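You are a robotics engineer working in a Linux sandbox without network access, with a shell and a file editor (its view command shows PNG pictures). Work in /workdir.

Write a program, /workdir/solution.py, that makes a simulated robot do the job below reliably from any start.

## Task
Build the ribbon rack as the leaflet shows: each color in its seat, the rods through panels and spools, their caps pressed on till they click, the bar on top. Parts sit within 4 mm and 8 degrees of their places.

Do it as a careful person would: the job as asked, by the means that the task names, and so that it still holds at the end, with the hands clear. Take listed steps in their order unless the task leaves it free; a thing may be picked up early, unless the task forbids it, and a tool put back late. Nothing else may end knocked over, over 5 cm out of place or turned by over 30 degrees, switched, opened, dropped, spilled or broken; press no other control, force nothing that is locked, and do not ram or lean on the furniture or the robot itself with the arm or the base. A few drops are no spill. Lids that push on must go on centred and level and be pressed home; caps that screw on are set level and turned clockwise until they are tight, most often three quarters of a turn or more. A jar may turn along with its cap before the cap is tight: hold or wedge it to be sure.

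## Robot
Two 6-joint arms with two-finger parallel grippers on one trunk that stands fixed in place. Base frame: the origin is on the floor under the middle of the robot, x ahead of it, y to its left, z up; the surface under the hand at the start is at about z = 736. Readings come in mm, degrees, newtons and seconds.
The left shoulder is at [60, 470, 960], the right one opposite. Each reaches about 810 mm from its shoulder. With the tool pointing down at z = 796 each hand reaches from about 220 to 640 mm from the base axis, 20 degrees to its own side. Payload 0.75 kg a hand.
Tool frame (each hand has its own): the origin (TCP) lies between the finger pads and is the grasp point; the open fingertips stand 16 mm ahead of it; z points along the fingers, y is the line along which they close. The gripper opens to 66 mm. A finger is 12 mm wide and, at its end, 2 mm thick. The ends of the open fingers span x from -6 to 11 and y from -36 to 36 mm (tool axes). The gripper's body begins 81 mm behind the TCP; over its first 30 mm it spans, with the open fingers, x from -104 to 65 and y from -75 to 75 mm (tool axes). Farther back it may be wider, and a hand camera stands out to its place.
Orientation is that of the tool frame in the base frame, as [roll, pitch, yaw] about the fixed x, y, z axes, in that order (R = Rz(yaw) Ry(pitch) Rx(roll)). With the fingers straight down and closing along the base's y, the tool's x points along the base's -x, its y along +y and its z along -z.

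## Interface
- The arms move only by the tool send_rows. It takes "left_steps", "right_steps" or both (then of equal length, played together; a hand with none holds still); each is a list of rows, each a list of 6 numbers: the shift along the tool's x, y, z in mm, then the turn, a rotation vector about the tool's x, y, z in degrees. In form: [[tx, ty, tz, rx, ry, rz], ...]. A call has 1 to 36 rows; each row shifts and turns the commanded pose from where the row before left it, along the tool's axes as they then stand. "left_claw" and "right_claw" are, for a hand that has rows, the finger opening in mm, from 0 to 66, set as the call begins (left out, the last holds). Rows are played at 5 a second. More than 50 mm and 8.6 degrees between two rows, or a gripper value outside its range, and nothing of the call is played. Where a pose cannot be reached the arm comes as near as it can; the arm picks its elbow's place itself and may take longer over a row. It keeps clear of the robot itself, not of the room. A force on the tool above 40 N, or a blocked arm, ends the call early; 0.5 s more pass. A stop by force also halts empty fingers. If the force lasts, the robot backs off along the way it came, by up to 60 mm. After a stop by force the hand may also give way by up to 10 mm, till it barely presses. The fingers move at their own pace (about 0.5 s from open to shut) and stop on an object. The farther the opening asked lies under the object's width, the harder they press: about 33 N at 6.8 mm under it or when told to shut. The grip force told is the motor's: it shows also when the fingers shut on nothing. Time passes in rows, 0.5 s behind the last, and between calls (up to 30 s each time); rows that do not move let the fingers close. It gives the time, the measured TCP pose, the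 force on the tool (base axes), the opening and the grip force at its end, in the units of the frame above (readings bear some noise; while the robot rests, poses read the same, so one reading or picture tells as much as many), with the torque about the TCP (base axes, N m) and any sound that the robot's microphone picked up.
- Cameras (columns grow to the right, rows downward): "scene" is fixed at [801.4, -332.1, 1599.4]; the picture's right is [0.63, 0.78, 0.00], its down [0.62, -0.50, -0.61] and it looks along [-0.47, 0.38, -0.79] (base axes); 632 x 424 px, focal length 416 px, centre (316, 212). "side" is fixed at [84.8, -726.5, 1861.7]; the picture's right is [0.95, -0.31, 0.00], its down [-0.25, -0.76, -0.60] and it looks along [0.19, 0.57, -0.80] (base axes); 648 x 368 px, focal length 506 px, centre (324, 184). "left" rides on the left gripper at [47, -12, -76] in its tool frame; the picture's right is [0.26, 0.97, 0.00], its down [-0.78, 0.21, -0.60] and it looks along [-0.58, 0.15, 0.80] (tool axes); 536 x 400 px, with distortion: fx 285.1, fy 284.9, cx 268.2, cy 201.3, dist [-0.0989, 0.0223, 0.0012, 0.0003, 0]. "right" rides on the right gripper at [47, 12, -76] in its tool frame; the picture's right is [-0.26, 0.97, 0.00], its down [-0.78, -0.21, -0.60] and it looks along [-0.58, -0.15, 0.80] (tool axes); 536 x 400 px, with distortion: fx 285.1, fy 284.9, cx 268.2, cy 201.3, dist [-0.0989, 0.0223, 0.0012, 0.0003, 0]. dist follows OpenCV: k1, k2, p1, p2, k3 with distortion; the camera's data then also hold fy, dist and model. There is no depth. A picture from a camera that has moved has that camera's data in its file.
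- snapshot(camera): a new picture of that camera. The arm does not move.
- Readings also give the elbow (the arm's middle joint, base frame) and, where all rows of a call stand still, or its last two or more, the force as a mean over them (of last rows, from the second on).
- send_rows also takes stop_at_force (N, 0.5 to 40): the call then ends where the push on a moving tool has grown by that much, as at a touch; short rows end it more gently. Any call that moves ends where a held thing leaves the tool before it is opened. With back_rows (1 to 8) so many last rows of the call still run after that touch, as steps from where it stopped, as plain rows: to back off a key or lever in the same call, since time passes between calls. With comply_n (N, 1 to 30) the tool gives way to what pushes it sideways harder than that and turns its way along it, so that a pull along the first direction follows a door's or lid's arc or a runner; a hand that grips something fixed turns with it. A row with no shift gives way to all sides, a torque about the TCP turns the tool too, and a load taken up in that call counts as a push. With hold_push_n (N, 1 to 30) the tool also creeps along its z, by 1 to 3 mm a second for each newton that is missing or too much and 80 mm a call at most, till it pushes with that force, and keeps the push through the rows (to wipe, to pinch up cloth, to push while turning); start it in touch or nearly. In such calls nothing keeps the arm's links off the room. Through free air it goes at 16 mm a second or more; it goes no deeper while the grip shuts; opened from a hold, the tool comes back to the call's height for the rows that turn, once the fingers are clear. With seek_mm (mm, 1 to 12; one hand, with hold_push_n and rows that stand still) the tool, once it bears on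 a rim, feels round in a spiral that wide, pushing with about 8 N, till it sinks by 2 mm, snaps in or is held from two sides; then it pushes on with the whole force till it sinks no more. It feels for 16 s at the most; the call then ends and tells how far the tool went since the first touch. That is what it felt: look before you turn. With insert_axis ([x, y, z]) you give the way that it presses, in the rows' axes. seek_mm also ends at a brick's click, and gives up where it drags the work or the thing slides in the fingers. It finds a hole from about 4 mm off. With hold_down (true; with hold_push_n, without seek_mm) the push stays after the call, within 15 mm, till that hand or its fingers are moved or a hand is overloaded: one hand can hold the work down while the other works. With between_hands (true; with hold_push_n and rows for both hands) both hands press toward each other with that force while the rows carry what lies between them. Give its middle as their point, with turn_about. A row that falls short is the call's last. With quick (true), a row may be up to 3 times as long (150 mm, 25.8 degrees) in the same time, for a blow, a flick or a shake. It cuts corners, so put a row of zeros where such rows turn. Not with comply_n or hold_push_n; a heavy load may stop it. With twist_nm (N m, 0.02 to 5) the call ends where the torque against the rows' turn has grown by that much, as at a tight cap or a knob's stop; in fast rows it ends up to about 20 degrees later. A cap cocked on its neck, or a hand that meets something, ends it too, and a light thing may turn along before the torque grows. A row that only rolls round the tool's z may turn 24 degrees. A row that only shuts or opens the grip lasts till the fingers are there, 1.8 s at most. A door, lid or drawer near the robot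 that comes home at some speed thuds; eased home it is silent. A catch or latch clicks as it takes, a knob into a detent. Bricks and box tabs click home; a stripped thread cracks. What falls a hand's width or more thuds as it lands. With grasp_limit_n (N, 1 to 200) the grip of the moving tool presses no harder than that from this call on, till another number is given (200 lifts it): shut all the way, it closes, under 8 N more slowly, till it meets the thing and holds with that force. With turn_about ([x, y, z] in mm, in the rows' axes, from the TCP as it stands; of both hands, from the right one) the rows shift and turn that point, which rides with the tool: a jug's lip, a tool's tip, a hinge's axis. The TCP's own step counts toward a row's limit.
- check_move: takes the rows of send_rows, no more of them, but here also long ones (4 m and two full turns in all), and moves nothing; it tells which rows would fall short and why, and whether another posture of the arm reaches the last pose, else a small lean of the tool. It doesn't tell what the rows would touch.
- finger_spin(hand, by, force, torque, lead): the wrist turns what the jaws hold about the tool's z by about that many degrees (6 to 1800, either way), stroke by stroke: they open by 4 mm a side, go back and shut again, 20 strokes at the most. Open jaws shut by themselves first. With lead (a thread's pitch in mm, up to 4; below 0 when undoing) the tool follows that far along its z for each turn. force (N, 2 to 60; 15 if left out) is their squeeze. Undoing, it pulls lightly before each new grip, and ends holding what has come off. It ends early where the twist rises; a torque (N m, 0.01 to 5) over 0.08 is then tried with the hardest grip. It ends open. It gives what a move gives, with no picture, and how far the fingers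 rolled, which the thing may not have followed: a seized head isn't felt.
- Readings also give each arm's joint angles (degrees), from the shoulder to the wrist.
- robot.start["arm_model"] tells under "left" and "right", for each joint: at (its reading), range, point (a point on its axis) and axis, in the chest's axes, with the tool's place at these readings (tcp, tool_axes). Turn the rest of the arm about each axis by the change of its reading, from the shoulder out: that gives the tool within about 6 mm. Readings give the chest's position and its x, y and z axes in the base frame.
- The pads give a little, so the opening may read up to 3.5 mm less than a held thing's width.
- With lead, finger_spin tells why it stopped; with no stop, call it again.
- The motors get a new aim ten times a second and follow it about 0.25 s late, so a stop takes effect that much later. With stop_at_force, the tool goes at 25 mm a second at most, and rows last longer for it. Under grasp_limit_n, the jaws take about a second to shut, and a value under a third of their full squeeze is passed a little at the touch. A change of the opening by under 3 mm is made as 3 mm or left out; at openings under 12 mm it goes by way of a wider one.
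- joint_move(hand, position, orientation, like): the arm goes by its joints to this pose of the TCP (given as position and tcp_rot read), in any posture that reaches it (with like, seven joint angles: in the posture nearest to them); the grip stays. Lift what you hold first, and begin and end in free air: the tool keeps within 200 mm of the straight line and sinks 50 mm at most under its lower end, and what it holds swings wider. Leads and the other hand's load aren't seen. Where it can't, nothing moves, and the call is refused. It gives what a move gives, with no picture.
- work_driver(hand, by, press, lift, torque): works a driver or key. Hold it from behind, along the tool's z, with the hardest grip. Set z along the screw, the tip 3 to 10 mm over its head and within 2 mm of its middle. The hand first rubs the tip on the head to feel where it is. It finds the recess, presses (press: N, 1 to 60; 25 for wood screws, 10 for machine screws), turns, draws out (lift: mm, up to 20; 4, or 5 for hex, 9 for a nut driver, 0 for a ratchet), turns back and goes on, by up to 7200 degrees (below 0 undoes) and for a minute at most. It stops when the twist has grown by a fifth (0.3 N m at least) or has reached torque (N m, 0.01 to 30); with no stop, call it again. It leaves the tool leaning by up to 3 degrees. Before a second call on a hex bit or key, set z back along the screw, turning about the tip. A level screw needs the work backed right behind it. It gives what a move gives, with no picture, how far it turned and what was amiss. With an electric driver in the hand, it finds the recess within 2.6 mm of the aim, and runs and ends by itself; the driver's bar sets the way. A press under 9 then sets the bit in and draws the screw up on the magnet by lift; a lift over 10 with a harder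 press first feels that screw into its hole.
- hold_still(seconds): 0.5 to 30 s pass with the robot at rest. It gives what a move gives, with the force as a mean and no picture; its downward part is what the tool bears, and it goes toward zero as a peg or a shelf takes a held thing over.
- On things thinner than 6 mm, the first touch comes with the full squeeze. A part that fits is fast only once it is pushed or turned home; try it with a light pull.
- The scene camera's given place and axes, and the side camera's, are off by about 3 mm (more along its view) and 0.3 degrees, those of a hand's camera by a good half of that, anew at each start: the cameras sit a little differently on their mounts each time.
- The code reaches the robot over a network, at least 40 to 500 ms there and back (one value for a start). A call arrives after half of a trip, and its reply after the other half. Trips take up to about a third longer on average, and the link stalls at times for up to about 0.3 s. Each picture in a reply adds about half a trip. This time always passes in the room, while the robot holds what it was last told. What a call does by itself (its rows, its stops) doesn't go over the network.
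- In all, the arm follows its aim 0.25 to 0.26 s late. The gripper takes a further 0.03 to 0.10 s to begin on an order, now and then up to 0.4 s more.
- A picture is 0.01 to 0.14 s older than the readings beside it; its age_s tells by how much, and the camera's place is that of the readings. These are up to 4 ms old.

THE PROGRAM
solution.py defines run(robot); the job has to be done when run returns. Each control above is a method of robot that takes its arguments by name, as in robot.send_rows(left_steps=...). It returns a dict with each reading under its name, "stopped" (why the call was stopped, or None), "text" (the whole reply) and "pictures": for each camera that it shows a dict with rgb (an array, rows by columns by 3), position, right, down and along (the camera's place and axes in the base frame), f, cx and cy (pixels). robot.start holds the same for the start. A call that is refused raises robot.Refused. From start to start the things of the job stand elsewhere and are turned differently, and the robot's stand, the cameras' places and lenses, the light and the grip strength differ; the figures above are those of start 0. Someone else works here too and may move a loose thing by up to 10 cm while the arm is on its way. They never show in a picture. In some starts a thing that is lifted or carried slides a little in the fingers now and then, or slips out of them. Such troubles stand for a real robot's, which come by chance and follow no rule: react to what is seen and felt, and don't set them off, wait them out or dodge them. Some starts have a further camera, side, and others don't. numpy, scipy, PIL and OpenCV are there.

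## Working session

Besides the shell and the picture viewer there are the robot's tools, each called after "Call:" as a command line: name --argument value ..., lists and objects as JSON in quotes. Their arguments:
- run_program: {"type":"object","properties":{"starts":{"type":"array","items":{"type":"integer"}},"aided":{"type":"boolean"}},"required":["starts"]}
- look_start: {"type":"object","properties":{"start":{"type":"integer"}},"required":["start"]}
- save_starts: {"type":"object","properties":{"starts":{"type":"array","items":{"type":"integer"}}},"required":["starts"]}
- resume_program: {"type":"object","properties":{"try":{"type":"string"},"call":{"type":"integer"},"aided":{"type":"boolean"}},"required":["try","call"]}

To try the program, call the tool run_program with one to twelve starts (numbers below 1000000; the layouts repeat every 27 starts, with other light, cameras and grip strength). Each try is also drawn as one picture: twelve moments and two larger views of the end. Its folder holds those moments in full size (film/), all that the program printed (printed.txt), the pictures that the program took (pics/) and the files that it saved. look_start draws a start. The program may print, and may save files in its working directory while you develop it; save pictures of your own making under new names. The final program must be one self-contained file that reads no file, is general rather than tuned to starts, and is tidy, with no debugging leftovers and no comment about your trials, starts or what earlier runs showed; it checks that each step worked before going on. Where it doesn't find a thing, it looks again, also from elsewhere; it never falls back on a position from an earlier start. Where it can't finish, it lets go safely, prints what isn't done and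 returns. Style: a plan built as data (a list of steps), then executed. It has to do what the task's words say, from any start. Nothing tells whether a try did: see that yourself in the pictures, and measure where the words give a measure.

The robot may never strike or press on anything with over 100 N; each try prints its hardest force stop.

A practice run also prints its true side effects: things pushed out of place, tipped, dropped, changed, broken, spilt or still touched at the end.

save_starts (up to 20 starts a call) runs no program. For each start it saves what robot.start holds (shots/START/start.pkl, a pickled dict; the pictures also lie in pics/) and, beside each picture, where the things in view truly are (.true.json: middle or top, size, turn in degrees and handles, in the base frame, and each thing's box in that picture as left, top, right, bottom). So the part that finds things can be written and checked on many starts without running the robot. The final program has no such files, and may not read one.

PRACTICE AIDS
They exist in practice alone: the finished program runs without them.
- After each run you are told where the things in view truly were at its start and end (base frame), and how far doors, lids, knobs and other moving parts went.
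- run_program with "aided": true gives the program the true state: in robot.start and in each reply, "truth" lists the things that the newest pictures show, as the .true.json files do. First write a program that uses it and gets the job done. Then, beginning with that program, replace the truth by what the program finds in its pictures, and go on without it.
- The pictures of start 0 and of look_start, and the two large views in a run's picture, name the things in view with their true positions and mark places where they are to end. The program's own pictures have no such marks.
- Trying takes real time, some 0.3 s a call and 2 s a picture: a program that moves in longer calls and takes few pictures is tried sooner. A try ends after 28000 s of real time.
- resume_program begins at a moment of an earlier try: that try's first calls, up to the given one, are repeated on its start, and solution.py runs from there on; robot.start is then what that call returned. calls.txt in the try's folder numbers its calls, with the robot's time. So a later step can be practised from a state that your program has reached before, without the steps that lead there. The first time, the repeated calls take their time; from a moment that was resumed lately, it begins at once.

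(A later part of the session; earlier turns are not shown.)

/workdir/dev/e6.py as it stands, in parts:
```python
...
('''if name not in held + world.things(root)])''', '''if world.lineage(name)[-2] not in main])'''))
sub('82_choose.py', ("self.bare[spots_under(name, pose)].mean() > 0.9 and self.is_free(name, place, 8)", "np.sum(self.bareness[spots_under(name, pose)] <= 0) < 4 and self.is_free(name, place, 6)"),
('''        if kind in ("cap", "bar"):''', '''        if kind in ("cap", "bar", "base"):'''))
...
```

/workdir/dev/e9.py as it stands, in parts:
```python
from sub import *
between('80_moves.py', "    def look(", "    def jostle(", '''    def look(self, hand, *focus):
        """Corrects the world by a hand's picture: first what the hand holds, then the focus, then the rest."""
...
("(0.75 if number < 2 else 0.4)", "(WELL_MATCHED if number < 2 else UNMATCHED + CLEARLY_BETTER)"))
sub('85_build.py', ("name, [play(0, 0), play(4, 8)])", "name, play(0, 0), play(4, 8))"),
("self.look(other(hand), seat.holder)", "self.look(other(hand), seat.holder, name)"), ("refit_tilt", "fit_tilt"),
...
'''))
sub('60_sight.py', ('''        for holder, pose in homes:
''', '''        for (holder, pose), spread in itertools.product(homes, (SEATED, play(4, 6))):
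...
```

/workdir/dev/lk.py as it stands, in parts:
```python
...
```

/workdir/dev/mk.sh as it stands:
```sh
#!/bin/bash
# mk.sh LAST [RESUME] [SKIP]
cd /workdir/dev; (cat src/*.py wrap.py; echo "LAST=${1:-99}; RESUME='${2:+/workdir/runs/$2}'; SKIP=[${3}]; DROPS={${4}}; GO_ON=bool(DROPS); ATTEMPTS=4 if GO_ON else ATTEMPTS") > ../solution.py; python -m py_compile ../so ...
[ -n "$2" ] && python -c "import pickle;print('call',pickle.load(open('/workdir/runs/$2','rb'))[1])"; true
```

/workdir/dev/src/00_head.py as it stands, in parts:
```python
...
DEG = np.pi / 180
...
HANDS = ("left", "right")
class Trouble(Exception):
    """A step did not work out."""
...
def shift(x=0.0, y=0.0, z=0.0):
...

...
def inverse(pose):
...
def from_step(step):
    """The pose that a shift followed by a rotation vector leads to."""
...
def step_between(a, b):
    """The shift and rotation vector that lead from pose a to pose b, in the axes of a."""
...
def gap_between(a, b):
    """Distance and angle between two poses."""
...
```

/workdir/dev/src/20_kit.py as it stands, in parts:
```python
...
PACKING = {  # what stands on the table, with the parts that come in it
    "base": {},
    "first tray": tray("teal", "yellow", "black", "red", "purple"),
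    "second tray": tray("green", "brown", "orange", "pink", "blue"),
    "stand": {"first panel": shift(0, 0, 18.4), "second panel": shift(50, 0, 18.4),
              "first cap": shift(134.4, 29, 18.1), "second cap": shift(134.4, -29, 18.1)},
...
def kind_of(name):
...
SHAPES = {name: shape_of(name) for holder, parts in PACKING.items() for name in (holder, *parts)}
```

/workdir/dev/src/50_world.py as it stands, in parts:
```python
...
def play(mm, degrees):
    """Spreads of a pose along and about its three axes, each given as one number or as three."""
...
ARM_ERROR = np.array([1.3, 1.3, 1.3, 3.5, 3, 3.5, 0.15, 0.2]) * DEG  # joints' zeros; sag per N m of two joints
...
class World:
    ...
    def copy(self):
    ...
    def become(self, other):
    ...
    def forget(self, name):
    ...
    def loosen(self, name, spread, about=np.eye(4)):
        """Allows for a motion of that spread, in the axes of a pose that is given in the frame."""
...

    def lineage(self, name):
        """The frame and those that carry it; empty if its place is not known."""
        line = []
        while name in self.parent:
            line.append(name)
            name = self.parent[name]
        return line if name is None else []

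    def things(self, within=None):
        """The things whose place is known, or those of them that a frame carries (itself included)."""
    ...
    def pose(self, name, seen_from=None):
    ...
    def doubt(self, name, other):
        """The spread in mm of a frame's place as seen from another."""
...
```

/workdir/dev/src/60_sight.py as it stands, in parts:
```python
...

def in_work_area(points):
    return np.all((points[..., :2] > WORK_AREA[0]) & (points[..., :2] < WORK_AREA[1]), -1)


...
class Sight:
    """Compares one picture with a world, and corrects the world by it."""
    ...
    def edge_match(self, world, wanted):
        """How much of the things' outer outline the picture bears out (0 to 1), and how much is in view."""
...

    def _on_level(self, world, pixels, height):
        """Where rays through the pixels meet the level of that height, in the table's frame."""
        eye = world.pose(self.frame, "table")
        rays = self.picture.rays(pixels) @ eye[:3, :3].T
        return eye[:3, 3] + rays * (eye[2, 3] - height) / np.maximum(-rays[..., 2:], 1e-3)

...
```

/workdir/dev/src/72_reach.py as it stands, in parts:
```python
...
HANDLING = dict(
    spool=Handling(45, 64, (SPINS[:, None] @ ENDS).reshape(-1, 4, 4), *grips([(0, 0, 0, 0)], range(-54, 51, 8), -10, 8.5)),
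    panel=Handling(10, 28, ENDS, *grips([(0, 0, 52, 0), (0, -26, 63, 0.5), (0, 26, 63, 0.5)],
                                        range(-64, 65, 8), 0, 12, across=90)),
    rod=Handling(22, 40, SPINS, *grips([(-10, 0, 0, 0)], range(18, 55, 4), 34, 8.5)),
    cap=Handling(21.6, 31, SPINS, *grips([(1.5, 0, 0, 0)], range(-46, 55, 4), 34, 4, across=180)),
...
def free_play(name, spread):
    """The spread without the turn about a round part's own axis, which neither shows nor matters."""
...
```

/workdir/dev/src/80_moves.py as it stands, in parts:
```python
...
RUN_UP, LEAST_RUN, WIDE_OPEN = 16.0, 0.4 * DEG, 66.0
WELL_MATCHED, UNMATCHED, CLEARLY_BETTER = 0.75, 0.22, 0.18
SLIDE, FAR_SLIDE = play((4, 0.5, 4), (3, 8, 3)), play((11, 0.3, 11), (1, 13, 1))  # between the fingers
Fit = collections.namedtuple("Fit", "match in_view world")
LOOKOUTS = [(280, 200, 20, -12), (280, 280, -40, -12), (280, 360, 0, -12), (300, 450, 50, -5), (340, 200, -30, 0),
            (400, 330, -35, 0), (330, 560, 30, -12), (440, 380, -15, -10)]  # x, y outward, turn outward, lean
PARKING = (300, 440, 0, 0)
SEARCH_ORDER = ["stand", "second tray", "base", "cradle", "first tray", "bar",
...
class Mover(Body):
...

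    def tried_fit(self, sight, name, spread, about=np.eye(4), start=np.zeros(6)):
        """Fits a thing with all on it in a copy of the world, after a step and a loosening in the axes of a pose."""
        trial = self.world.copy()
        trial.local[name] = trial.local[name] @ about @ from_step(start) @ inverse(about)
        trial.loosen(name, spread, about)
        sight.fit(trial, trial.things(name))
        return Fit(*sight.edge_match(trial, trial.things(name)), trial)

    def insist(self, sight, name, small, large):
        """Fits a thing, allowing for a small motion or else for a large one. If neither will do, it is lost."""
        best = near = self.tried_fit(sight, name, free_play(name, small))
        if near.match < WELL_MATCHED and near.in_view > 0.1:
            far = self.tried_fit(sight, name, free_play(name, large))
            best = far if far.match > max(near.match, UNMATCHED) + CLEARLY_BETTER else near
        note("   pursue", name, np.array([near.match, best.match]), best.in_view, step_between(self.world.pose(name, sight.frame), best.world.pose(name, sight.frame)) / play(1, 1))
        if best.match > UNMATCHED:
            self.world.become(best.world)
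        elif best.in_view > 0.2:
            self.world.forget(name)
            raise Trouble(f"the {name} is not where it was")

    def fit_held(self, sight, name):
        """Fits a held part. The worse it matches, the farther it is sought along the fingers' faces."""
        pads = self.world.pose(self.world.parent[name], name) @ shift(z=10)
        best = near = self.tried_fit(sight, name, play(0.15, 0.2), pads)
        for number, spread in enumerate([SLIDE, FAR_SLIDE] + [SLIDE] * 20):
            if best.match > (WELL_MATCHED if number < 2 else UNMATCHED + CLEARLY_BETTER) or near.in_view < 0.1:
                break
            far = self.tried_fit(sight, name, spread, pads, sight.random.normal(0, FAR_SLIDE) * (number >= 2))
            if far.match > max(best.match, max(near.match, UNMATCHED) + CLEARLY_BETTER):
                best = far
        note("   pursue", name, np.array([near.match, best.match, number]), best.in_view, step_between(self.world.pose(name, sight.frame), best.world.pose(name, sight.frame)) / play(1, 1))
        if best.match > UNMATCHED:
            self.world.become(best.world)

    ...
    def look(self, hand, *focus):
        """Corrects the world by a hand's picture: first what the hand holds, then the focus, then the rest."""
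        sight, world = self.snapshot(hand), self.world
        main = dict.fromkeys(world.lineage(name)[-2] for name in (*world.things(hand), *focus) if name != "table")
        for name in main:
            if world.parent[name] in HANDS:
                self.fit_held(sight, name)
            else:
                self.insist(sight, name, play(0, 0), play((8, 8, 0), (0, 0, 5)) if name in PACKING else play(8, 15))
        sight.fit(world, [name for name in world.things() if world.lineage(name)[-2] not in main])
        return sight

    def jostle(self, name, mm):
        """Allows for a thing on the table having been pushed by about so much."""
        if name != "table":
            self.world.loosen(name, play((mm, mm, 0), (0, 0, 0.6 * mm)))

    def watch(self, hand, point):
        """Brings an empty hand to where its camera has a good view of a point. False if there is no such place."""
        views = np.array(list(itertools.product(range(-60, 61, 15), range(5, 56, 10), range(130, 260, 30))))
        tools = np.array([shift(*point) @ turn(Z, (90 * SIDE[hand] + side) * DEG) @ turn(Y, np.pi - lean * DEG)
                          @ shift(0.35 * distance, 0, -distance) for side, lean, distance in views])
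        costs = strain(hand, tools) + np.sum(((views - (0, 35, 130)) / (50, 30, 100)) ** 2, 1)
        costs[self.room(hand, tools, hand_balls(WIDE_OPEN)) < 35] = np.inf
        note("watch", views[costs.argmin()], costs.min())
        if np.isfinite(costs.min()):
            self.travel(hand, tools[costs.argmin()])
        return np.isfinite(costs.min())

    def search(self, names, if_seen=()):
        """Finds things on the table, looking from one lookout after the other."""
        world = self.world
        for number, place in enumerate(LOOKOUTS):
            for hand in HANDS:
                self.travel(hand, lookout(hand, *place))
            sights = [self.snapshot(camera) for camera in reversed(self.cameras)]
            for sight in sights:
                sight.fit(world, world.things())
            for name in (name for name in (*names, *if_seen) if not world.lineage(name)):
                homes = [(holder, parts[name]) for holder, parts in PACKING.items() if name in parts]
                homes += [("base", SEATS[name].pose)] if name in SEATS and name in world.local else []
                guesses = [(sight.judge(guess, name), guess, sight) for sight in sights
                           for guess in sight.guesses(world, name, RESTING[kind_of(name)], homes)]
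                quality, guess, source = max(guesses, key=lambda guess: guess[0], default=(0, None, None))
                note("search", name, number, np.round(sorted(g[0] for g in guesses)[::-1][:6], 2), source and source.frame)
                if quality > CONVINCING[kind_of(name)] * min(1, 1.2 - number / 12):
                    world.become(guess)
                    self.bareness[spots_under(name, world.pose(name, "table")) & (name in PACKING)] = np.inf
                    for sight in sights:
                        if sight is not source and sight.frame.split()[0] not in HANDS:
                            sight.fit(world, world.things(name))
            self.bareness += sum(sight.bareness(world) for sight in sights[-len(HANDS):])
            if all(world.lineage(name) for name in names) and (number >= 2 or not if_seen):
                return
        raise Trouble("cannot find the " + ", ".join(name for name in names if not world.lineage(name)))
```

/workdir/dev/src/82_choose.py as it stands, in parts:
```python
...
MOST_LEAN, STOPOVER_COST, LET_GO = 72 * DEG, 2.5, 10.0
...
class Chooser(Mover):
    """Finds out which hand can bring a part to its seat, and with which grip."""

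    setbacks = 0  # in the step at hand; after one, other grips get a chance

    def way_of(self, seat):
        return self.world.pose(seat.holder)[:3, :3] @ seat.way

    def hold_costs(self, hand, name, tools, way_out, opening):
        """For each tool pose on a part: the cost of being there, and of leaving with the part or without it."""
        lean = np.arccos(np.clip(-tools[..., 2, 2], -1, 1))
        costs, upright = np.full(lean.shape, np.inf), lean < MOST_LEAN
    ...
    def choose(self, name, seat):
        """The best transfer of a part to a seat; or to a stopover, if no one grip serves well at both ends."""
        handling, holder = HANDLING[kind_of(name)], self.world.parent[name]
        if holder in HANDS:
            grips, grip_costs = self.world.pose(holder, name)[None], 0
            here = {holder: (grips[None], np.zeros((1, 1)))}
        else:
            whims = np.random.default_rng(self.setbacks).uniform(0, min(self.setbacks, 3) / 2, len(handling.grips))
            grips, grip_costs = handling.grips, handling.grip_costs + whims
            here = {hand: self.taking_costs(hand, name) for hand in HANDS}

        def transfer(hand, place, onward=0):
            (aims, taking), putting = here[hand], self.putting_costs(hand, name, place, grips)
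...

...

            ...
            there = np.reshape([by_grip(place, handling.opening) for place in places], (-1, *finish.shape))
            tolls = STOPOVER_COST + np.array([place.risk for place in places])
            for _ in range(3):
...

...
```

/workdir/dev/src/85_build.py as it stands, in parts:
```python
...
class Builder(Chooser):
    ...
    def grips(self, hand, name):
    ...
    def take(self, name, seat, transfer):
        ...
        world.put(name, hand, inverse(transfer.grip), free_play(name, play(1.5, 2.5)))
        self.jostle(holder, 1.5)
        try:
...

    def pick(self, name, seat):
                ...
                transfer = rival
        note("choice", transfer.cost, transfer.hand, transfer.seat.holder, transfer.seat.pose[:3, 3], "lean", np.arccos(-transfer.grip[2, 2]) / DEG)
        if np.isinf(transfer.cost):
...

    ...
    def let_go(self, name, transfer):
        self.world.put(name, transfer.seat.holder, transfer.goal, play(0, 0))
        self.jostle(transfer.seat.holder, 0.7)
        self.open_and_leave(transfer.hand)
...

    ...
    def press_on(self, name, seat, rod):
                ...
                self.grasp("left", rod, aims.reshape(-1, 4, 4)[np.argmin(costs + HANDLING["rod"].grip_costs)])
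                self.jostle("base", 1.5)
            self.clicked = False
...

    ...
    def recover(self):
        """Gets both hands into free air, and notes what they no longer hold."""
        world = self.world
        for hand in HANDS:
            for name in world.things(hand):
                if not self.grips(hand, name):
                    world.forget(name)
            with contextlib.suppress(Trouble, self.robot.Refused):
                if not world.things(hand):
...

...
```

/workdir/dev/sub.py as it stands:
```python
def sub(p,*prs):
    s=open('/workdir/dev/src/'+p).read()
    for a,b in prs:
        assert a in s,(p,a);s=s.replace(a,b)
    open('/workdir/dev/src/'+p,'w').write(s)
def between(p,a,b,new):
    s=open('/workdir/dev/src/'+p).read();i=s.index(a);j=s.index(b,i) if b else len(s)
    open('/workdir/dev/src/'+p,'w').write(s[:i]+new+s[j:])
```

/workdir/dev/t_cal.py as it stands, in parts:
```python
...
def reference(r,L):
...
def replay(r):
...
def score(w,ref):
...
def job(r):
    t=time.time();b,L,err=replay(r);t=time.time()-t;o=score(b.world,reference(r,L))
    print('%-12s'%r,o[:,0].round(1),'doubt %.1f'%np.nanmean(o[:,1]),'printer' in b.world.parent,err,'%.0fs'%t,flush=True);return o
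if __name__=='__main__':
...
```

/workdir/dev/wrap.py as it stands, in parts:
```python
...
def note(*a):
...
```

View /workdir/v/a.png

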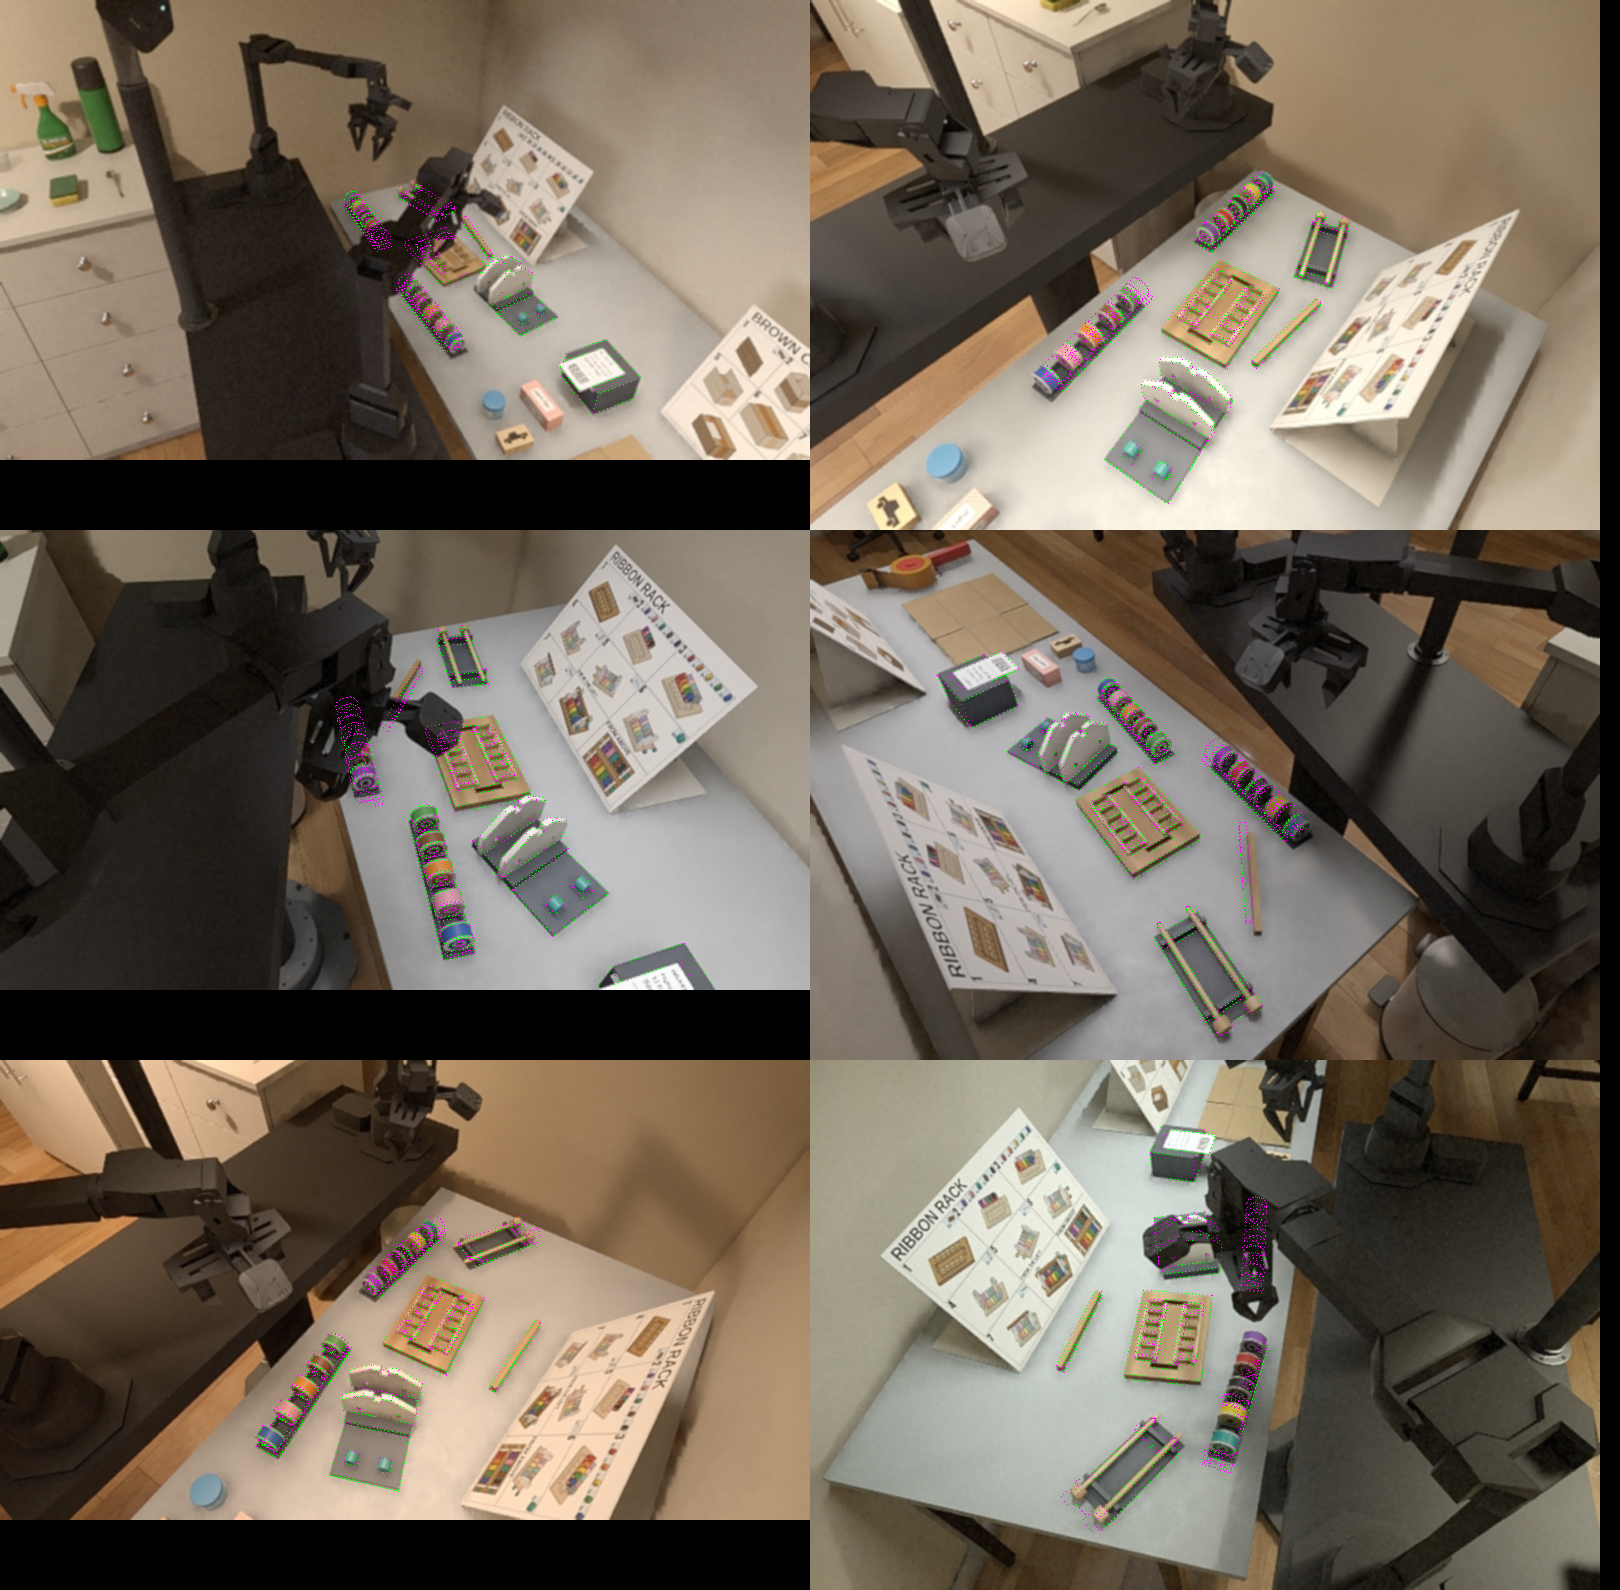

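```bash
cd /workdir/dev && export OMP_NUM_THREADS=1 OPENBLAS_NUM_THREADS=1 PYTHONPATH=.; cp -r src src_bak7; python - <<'E'
from sub import *
sub('50_world.py',
('''    def lineage(self, name):
''','''    def jostle(self, name, mm):
        """Allows for a thing on the table having been pushed by about so much."""
        if self.parent.get(name) == "table":
            level = inverse(self.local[name]) @ shift(*self.local[name][:3, 3])
            self.loosen(name, play((mm, mm, 0), (0, 0, 0.6 * mm)), level)

    def waver(self):
        """Allows for some of the fits so far having been wrong."""
        self.loosen("table", play((0, 0, 1), 0))
        for name in SHAPES:
            self.jostle(name, 4)
        for slot in self.arm_slot.values():
            self.covariance[slot, slot] += (ARM_ERROR / 4) ** 2

    def lineage(self, name):
'''))
between('80_moves.py','    def jostle(self','    def watch(self','')
s=open('src/85_build.py').read().replace('self.jostle(transfer.seat.holder, 0.7)','self.world.jostle(transfer.seat.holder, 0.7)').replace('''                self.jostle("base", 1.5)''','''                self.world.jostle("base", 1.5)''').replace('self.jostle(','world.jostle(');open('src/85_build.py','w').write(s)
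sub('85_build.py',('''        world = self.world
        for hand in HANDS:
            for name in world.things(hand):
                if not self.grips(hand, name):
''','''        world = self.world
        world.waver()
        for hand in HANDS:
            for name in world.things(hand):
                if not self.grips(hand, name):
'''))
between('80_moves.py','    def tried_fit(self','    def fit_held(self','''    def insist(self, sight, name, small, large):
        """Fits a thing, allowing for a small motion or else for a large one. If neither will do, it is lost."""
        best = near = sight.tried_fit(self.world, name, free_play(name, small))
        if near.match < WELL_MATCHED and near.in_view > 0.1:
            unsure = self.world.copy()
            if name in PACKING:
                unsure.waver()
            far = sight.tried_fit(unsure, name, free_play(name, large))
            best = far if far.match > max(near.match, UNMATCHED) + CLEARLY_BETTER else near
        note("   pursue", name, np.array([near.match, best.match]), best.in_view, step_between(self.world.pose(name, sight.frame), best.world.pose(name, sight.frame)) / play(1, 1))
        if best.match > UNMATCHED:
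            self.world.become(best.world)
        elif best.in_view > 0.2:
            self.world.forget(name)
            raise Trouble(f"the {name} is not where it was")

    def fit_evident(self, sight, names):
        """Fits those of the things that stand on the table and that the picture shows beyond doubt."""
        for name in names:
            if self.world.parent[name] == "table":
                fit = sight.tried_fit(self.world, name, play(0, 0))
                if fit.match > EVIDENT and fit.in_view > min(0.7, self.world.doubt(name, sight.frame) / 30):
                    self.world.become(fit.world)

''')
s=open('src/80_moves.py').read().replace('self.tried_fit(sight, name,','sight.tried_fit(self.world, name,');open('src/80_moves.py','w').write(s)
sub('80_moves.py',
('WELL_MATCHED, UNMATCHED, CLEARLY_BETTER = 0.75, 0.22, 0.18','WELL_MATCHED, EVIDENT, UNMATCHED, CLEARLY_BETTER = 0.75, 0.55, 0.22, 0.18'),
('Fit = collections.namedtuple("Fit", "match in_view world")\n',''),
('sight.fit(world, [name for name in world.things() if world.lineage(name)[-2] not in main])','self.fit_evident(sight, [name for name in world.things() if name not in main])'),
('''                sight.fit(world, world.things())
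''','''                self.fit_evident(sight, world.things())
'''),
('''                        if sight is not source and sight.frame.split()[0] not in HANDS:
                            sight.fit(world, world.things(name))
''','''                        if sight is not source:
                            self.fit_evident(sight, [name])
'''))
sub('60_sight.py',
('''

def in_work_area''','''Fit = collections.namedtuple("Fit", "match in_view world")


def in_work_area'''),
('''    def _on_level(self''','''    def tried_fit(self, world, name, spread, about=np.eye(4), start=np.zeros(6)):
        """Fits a thing with all on it in a copy of the world, after a step and a loosening in the axes of a pose."""
        trial = world.copy()
        trial.local[name] = trial.local[name] @ about @ from_step(start) @ inverse(about)
        trial.loosen(name, spread, about)
        self.fit(trial, trial.things(name))
        return Fit(*self.edge_match(trial, trial.things(name)), trial)

    def _on_level(self'''))
E
sed -n 1,12p src/60_sight.py; timeout 570 python t_cal.py
```

```text
# ---------------------------------------------------------------------------------------------------
# Seeing

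WORK_AREA = np.array([[170, -750], [760, 1000]])
TONES = np.array([[1, 1, 1], [1, 0, -1], [-1, 2, -1]]) / [[3], [2], [4]]  # brightness and two kinds of hue
Fit = collections.namedtuple("Fit", "match in_view world")


def in_work_area(points):
    return np.all((points[..., :2] > WORK_AREA[0]) & (points[..., :2] < WORK_AREA[1]), -1)

Traceback (most recent call last):
  File "/workdir/dev/t_cal.py", line 2, in <module>
    from lk import *
  File "/workdir/dev/lk.py", line 2, in <module>
    from lib import *
  File "/workdir/dev/lib.py", line 2, in <module>
    for f in sorted(glob.glob('/workdir/dev/src/*.py')): exec(compile(open(f).read(),f,'exec'))
                                                         ~~~~^^^^^^^^^^^^^^^^^^^^^^^^^^^^^^^^^^
  File "/workdir/dev/src/00_head.py", line 13, in <module>
    import cv2
ModuleNotFoundError: No module named 'cv2'
```

```bash
cd /workdir/dev && export OMP_NUM_THREADS=1 OPENBLAS_NUM_THREADS=1; timeout 570 python t_cal.py
```

```text
025_start10  [ 7.4 10.7  6.9  2.   5.4  4. ] doubt 6.0 True  24s
025_start12  [4.3 7.8 4.9 2.2 6.4 5.1] doubt 6.5 True  30s
025_start13  [2.6 6.6 4.6 3.  3.  2.7] doubt 6.1 True  28s
025_start16  [1.5 3.7 2.5 1.8 4.1 2.7] doubt 6.7 True  37s
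025_start19  [4.1 4.4 4.9 2.9 3.6 2.2] doubt 6.5 True  24s
025_start24  [ 1.5  4.8  3.3 10.5 14.2 13.6] doubt 7.4 True  24s
025_start3   [ 2.7  2.3  nan  8.8  9.  10.4] doubt 8.7 True needs more lookouts 32s
025_start9   [3.5 5.4 3.4 4.9 6.5 5.8] doubt 6.4 True  22s
027_start14  [ 1.6  1.9  1.8  9.8 13.  12.2] doubt 7.1 True  27s
027_start15  [4.  6.1 4.2 5.1 4.2 4.4] doubt 6.6 True  31s
027_start17  [2.3 3.1 2.7 2.3 4.  3.1] doubt 6.5 True  24s
027_start18  [3.9 6.1 4.7 1.5 3.1 2.1] doubt 6.2 True  24s
027_start2   [4.2 5.9 6.  2.3 4.4 3.2] doubt 6.3 True  30s
027_start20  [2.2 2.8 3.9 2.3 4.5 2.8] doubt 6.3 True  31s
027_start21  [1.7 2.9 1.9 4.2 5.3 6.2] doubt 7.3 True  24s
027_start22  [1.5 2.2 2.3 2.2 7.4 4.8] doubt 5.7 True  24s
027_start23  [3.8 8.8 6.3 4.1 2.9 4.1] doubt 5.8 True  22s
027_start25  [2.8 6.9 4.1 2.8 8.  5.7] doubt 5.9 True  23s
027_start26  [3.8 4.3 3.6 2.9 4.6 3.6] doubt 6.6 True  29s
027_start4   [5.3 4.8 5.7 2.8 0.9 2.8] doubt 6.5 True  29s
[ 4.    5.36  7.82 14.24]
```

```bash
cd /workdir/dev && export OMP_NUM_THREADS=1 OPENBLAS_NUM_THREADS=1; cat > f4.py <<'E'
from t_cal import *
for r in sys.argv[1:]:
    fit=Sight.tried_fit
    def f(self,w,name,*a):
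        o=fit(self,w,name,*a);v=o.world
        if o.in_view>0.05 and self.frame[0]=='r': print(r,self.frame,name,'%.2f/%.2f'%o[:2],'doubt %.1f'%w.doubt(name,self.frame),'moved %.1f'%gap_between(w.pose(name,self.frame),v.pose(name,self.frame))[0],'R',(v.arm_error['right'][:6]/DEG).round(1))
        return o
    Sight.tried_fit=f;lib.note=print
    b,L,err=replay(r);Sight.tried_fit=fit;ref=reference(r,L)
    print(score(b.world,ref).T,(ref.arm_error['right']/DEG).round(1))
E
python f4.py 025_start24 027_start14| cut -c1-200
```

```text
search stand 0 [0.59 0.51 0.08 0.07 0.07 0.06] side camera
search second tray 0 [0.51 0.46 0.37 0.31 0.2  0.2 ] scene camera
025_start24 right camera second tray 0.43/0.82 doubt 52.2 moved 27.0 R [ 1.7  1.6 -0.   0.4 -3.2  3.6]
search base 0 [0.8  0.76 0.17 0.15 0.14 0.12] scene camera
025_start24 right camera base 0.24/0.11 doubt 62.8 moved 28.9 R [-0.4 -0.1 -0.2 -1.1 -0.7  1.5]
search cradle 0 [0.5  0.38 0.28 0.17 0.1  0.04] left camera
search first tray 0 [0.35 0.27 0.15 0.12 0.09 0.06] left camera
search bar 0 [0.67 0.67 0.24 0.23 0.13 0.09] left camera
search printer 0 [0.66 0.59 0.16 0.12 0.09 0.07] side camera
025_start24 right camera printer 0.88/1.00 doubt 60.2 moved 57.5 R [ 1.6  0.5 -0.1 -4.   1.   5.2]
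025_start24 right camera base 0.95/0.07 doubt 12.1 moved 9.3 R [ 1.8  0.7 -0.5 -3.8  0.8  6.1]
025_start24 right camera second tray 0.72/0.36 doubt 10.1 moved 7.4 R [ 1.6  0.6 -0.5 -3.7  0.9  5.9]
025_start24 right camera stand 0.84/1.00 doubt 3.6 moved 1.3 R [ 1.3  0.8 -0.9 -3.4  1.4  5.9]
025_start24 right camera printer 0.91/0.66 doubt 2.6 moved 3.8 R [ 1.3  1.  -0.5 -3.5  0.8  5.8]
025_start24 right camera printer 0.94/1.00 doubt 5.1 moved 2.1 R [ 1.3  0.9 -0.4 -3.5  0.7  5.8]
[[ 1.53  4.76  3.29 10.55 14.24 13.59]
 [ 4.19  6.5   6.03  7.16 10.96  9.5 ]] [ 0.3  0.7 -0.5 -3.   1.3  5.3 -0.  -0. ]
search stand 0 [0.5  0.22 0.08 0.07 0.07 0.05] scene camera
027_start14 right camera stand 0.88/0.32 doubt 55.9 moved 22.0 R [ 0.1  0.1 -0.1 -2.9 -0.1 -0.8]
search second tray 0 [0.43 0.37 0.37 0.35 0.19 0.19] side camera
027_start14 right camera second tray 0.75/0.58 doubt 52.6 moved 20.4 R [-0.3  0.1  0.3 -2.3 -0.4 -1.7]
search base 0 [0.82 0.78 0.78 0.77 0.34 0.34] side camera
027_start14 right camera base 0.95/0.12 doubt 61.2 moved 21.7 R [-0.1 -0.4 -0.2 -2.6  1.1 -0.7]
search cradle 0 [0.58 0.56 0.46 0.44 0.38 0.34] scene camera
search first tray 0 [0.34 0.34 0.31 0.15 0.15 0.01] side camera
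search bar 0 [0.55 0.54 0.14 0.14 0.14 0.11] scene camera
search printer 0 [0.71 0.57 0.23 0.21 0.05 0.03] side camera
027_start14 right camera printer 0.86/1.00 doubt 58.5 moved 26.4 R [ 1.4  0.2 -0.1 -3.5  0.5 -0.1]
027_start14 right camera base 0.98/0.29 doubt 12.4 moved 7.0 R [ 1.5  0.2 -0.4 -3.3  0.4  0.4]
027_start14 right camera second tray 0.64/0.15 doubt 11.1 moved 6.1 R [ 1.5  0.4 -0.2 -3.4  0.1  0.4]
027_start14 right camera stand 0.77/1.00 doubt 9.7 moved 5.7 R [ 1.3  0.2 -0.3 -3.2  0.3  0.2]
027_start14 right camera bar 0.88/0.90 doubt 3.5 moved 0.6 R [ 1.4  0.3 -0.4 -3.3  0.3  0.3]
027_start14 right camera printer 0.87/0.40 doubt 2.6 moved 2.6 R [ 1.4  0.5 -0.2 -3.3 -0.1  0.3]
search first tray 1 [0.54 0.35 0.35 0.23 0.17 0.16] left camera
027_start14 right camera second tray 0.84/0.31 doubt 5.8 moved 3.9 R [ 1.5  0.7 -0.4 -3.1 -0.3  0.4]
027_start14 right camera stand 0.91/0.12 doubt 2.5 moved 1.2 R [ 1.5  0.7 -0.5 -3.1 -0.2  0.4]
027_start14 right camera printer 0.94/1.00 doubt 2.1 moved 1.2 R [ 1.5  0.6 -0.4 -3.1 -0.3  0.4]
[[ 1.57  1.85  1.83  9.8  13.04 12.18]
 [ 4.43  6.17  4.83  7.11 10.66  9.28]] [ 0.7  0.4 -0.3 -3.  -0.2 -0.3  0.   0. ]
```

```bash
cd /workdir/runs/027_start26 && n=$(grep -n "STEP 11" log.txt | cut -d: -f1); tail -n +$n log.txt | cut -c1-200 | head -60; cd ..; for d in 027_*; do echo $d $(grep -c CAUGHT $d/log.txt) $(grep -c choice $d/log.txt) $(tail -1 $d/log.txt); done
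```

```text
[248] STEP 11 set_in ['first panel'] real 680 t 484.90
[248] choice 2.64 right base [-75.5   0.   18.6] lean 24.00
[249]   mv r [ 456.8 -213.3  885.2] dq [-10.87 -29.83  48.88  -5.7  -39.68  82.35] short [ 0.05  0.08 -0.13  0.04  0.4   0.55] F [5.9, 4.8, -2.1] w 65.90
[250]    pursue stand [0.9 0.9] 0.91 [-0.16 -0.07  0.3   0.02 -0.14  0.17]
[250]    pursue first panel [0.91 0.91] 0.89 [-0.01  0.   -0.01  0.03  0.02 -0.  ]
[251]   mv r [ 471.9 -208.7  845.2] dq [-0.77  6.67 -2.   -1.48 -4.5   1.64] short [ 0.01 -0.16  0.04 -0.49 -0.17  0.44] F [-4.9, -3.6, 2.6] w 27.90
[252]    pursue stand [0.85 0.85] 0.74 [-0.29  0.1   0.53 -0.    0.   -0.07]
[253]   mv r [ 479.3 -207.   830.2] dq [-0.33  2.76 -1.22 -1.04 -1.85  0.96] short [-0.12  0.06 -0.14  0.44 -0.06 -1.04] F [-5.8, -3.0, 1.9] w 27.90
[253]   align [0.78 0.01 0.22] [ 0.78 -0.01 -0.22]
[254] grasp first panel 9.30 24.30
[255]   mv r [ 479.1 -207.   874.3] dq [-0.   -4.94 -2.12  2.99  6.8  -3.52] short [-0.04  0.01 -0.15 -0.32  0.17  0.28] F [-0.1, 0.7, -4.9] w 9.30
[256]    pursue first panel [0.89 0.89 0.  ] 0.64 [-0.47 -0.03  0.23 -0.42  0.25  0.51]
[256]    pursue stand [0.85 0.85] 0.71 [-0.07 -0.2   0.13 -0.02 -0.04 -0.  ]
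[256] in hand [-0.46 -0.02  0.22 -0.42  0.25  0.5 ]
[258] TROUBLE something holds the right hand up
[260]   mv l [ 299.8  441.  1119. ] dq [  0.02   1.12 -12.45  -0.    11.33   0.  ] short [ 0.01 -0.03 -0.2  -0.01 -0.01  0.  ] F [-4.2, 1.0, -4.3] w 65.90
[261] choice 1.69 right base [-75.5   0.   18.6] lean 24.42
[262]   mv r [454.2  32.8 886.4] dq [-0.39  0.78  0.64 -0.08 -0.5   0.29] short [ 0.12 -0.21  0.33  0.02 -0.32 -0.21] F [-4.0, -6.9, 0.0] w 9.30
[262] watch [  0  45 160] 0.51
[263]   mv l [480.2 188.9 873.4] dq [  11.42   50.82   -3.27   56.97  -48.2  -114.64] short [-0.01  0.08  0.25  0.   -0.22 -0.24] F [-7.2, 3.2, 2.0] w 65.90
[264]    pursue base [0.74 0.74] 0.51 [-0.15  0.19 -0.99  0.05  0.12 -0.09]
[264]    pursue first panel [0.7 0.7 2. ] 0.89 [-0.16  0.58  0.82  0.36 -0.75 -0.09]
[265]    pursue first panel [0.88 0.88 0.  ] 0.63 [ 0.17 -0.17 -0.15  0.11  0.48 -0.13]
[265]    pursue base [0.75 0.75] 0.69 [-0.1  -0.05 -0.13  0.04 -0.01  0.02]
[266]   mv r [452.9  33.8 853.2] dq [ 0.04  1.03  4.19 -0.21 -5.25  1.23] short [ 0.01  0.15 -0.21 -0.11  0.04 -0.17] F [-2.3, -4.3, 1.7] w 9.30
[267]    pursue base [0.59 0.59] 0.11 [ 0.03  0.03 -0.06  0.01 -0.   -0.01]
[267]    pursue first panel [0.71 0.71 2.  ] 0.88 [-0.17  0.15 -0.37 -0.03  0.03  0.02]
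[268]    pursue first panel [0.88 0.88 0.  ] 0.64 [ 0.07  0.01  0.01  0.01 -0.06  0.04]
[268]    pursue base [0.62 0.62] 0.58 [-0.1  -0.08 -0.06  0.02  0.05 -0.03]
[269]   mv r [450.5  35.7 848.3] dq [ 0.03  0.35  0.41 -0.27 -0.74  0.25] short [-0.33  0.05  0.07  0.12 -0.27 -0.35] F [2.4, 1.4, 2.1] w 9.30
[269]   align [1.94 2.44 0.89] [-1.91 -2.44  0.89]
[270]   mv r [452.   32.5 843.7] dq [-0.33  0.05  0.08  0.12 -0.28 -0.35] short [-0.07 -0.29 -0.06  0.13 -0.4   0.05] F [-8.5, -12.3, 1.1] w 9.30
[270]   align [2.33 2.04 4.02] [ 2.33 -2.04 -3.85]
[271]   mv r [454.8  33.9 846.9] dq [-0.07 -0.29 -0.05  0.13 -0.4   0.05] short [ 0.13 -0.37  0.65 -0.07 -0.31  0.05] F [-2.0, -3.8, 0.8] w 9.30
[271]   align [0.68 1.36 0.52] [ 0.59  1.36 -0.5 ]
[272]   mv r [453.4  34.9 848.7] dq [ 0.13 -0.37  0.65 -0.07 -0.31  0.05] short [-0.07 -0.06  0.32  0.13 -0.15  0.05] F [2.0, -0.2, 1.9] w 9.30
[272]   align [0.73 0.55 1.47] [-0.69  0.55  1.4 ]
[273]   mv r [452.7  33.7 839.7] dq [-0.07  0.42  1.02 -0.04 -1.27  0.48] short [-0.02  0.11 -0.04 -0.02 -0.22  0.38] F [-4.0, -4.7, 0.8] w 9.30
[274]    pursue base [0.83 0.83] 0.06 [-0.41 -0.44 -0.02  0.   -0.   -0.46]
[274]    pursue first panel [0.69 0.69 2.  ] 0.82 [-0.2   0.11  0.26  0.07  0.14  0.  ]
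[275]    pursue first panel [0.86 0.86 0.  ] 0.60 [-0.35  0.23 -0.06  0.12  0.11  0.3 ]
[275]    pursue base [0.58 0.58] 0.51 [ 0.31  0.02  0.14 -0.21  0.07  0.41]
[275]  stage 9 [ 0.16 -0.41  9.9 ] [ 0.21 -0.1   0.61]
[276]   mv r [454.4  36.5 833. ] dq [-0.04  1.2  -0.43 -0.02 -0.48  0.8 ] short [ 0.   -0.06  0.73 -0.04 -0.14  0.5 ] F [0.3, 1.1, 2.8] w 9.30
[277]    pursue base [0.75 0.75] 0.05 [-0.59  0.14 -0.01  0.   -0.   -0.44]
[277]    pursue first panel [0.71 0.71 2.  ] 0.80 [ 0.26 -0.39  0.18 -0.43 -0.05  0.1 ]
[278]    pursue first panel [0.95 0.95 0.  ] 0.59 [ 1.25 -0.02 -0.14 -0.08 -1.19 -0.38]
[278]    pursue base [0.51 0.51] 0.47 [ 0.84 -0.01  0.09 -0.02 -0.07  0.32]
[278]  stage -0.50 [-1.    1.18  3.47] [-0.16 -0.96  0.24]
[278] CAUGHT first panel 3.47 [-0.75  1.14  3.47] [-0.38  0.57  0.  ]
[279]   mv r [453.5  35.2 839.5] dq [-0.18 -2.23  2.89  0.32 -1.41  0.51] short [-0.03 -0.41  0.53  0.03 -0.22  0.21] F [9.4, 16.4, -3.1] w 9.30
[280]   mv r [453.2  34.1 830.5] dq [ 0.01  0.13  1.78 -0.28 -1.91  0.92] short [ 0.06  0.24 -0.24  0.01  0.21  0.42] F [-4.4, -7.2, 1.8] w 9.30
[281]    pursue base [0.72 0.72] 0.08 [-0.17  0.06 -0.01  0.   -0.   -0.17]
[281]    pursue first panel [0.69 0.69 2.  ] 0.80 [-0.09 -0.04  0.14 -0.28  0.06  0.14]
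[282]    pursue first panel [0.95 0.95 0.  ] 0.58 [-0.28 -0.06 -0.14  0.02  0.33 -0.25]
[282]    pursue base [0.57 0.57] 0.45 [ 0.13 -0.08  0.25 -0.04 -0.03  0.25]
[282]  stage -0.50 [ 0.12 -0.13  0.95] [-0.11  0.34  0.23]
[284]   mv r [430.2  28.7 886.1] dq [ 1.82 -8.45  5.73 -0.05  3.16  0.86] short [ 0.13  0.1   0.   -0.04  0.26  0.56] F [7.7, 11.8, -1.5] w 20.30
[286]    pursue base [0.66 0.66] 0.92 [-0.36 -0.3  -0.34 -0.05  0.2   0.07]
[286]    pursue first panel [0.8 0.8] 0.88 [ 0.1   0.02 -0.01  0.66  0.27 -0.05]
027_start14 1 19 [477] END real 1689
027_start15 7 18 [524] END real 1526
027_start17 2 19 [509] END real 1675
027_start18 1 18 [471] END real 1470
027_start2 1 18 [478] END real 1426
027_start20 0 18 [470] END real 1626
027_start21 3 20 [405] END real 1221
027_start22 24 9 [228] END real 631
027_start23 2 18 [489] END real 1415
027_start25 0 18 [477] END real 1480
027_start26 1 20 [500] END real 1519
027_start4 1 18 [476] END real 1524
```

```bash
cd /workdir/dev && PYTHONPATH=. python - <<'E'
from sub import *
sub('82_choose.py',
('''        handling, holder = HANDLING[kind_of(name)], self.world.parent[name]
''','''        handling, holder = HANDLING[kind_of(name)], self.world.parent[name]
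        whims = functools.partial(np.random.default_rng(self.setbacks).uniform, 0, min(self.setbacks, 3) / 2)
'''),
('''            whims = np.random.default_rng(self.setbacks).uniform(0, min(self.setbacks, 3) / 2, len(handling.grips))
            grips, grip_costs = handling.grips, handling.grip_costs + whims
''','''            grips, grip_costs = handling.grips, handling.grip_costs + whims(len(handling.grips))
'''),
('tolls = STOPOVER_COST + np.array([place.risk for place in places])','tolls = STOPOVER_COST + whims(len(places)) + [place.risk for place in places]'),
('other grips get a chance','other grips and stopovers get a chance'))
sub('85_build.py',('np.arccos(-transfer.grip[2, 2])','np.arccos(np.clip(-transfer.grip[2, 2], -1, 1))'))
E
./mk.sh 99
```

```text
(no output)
```

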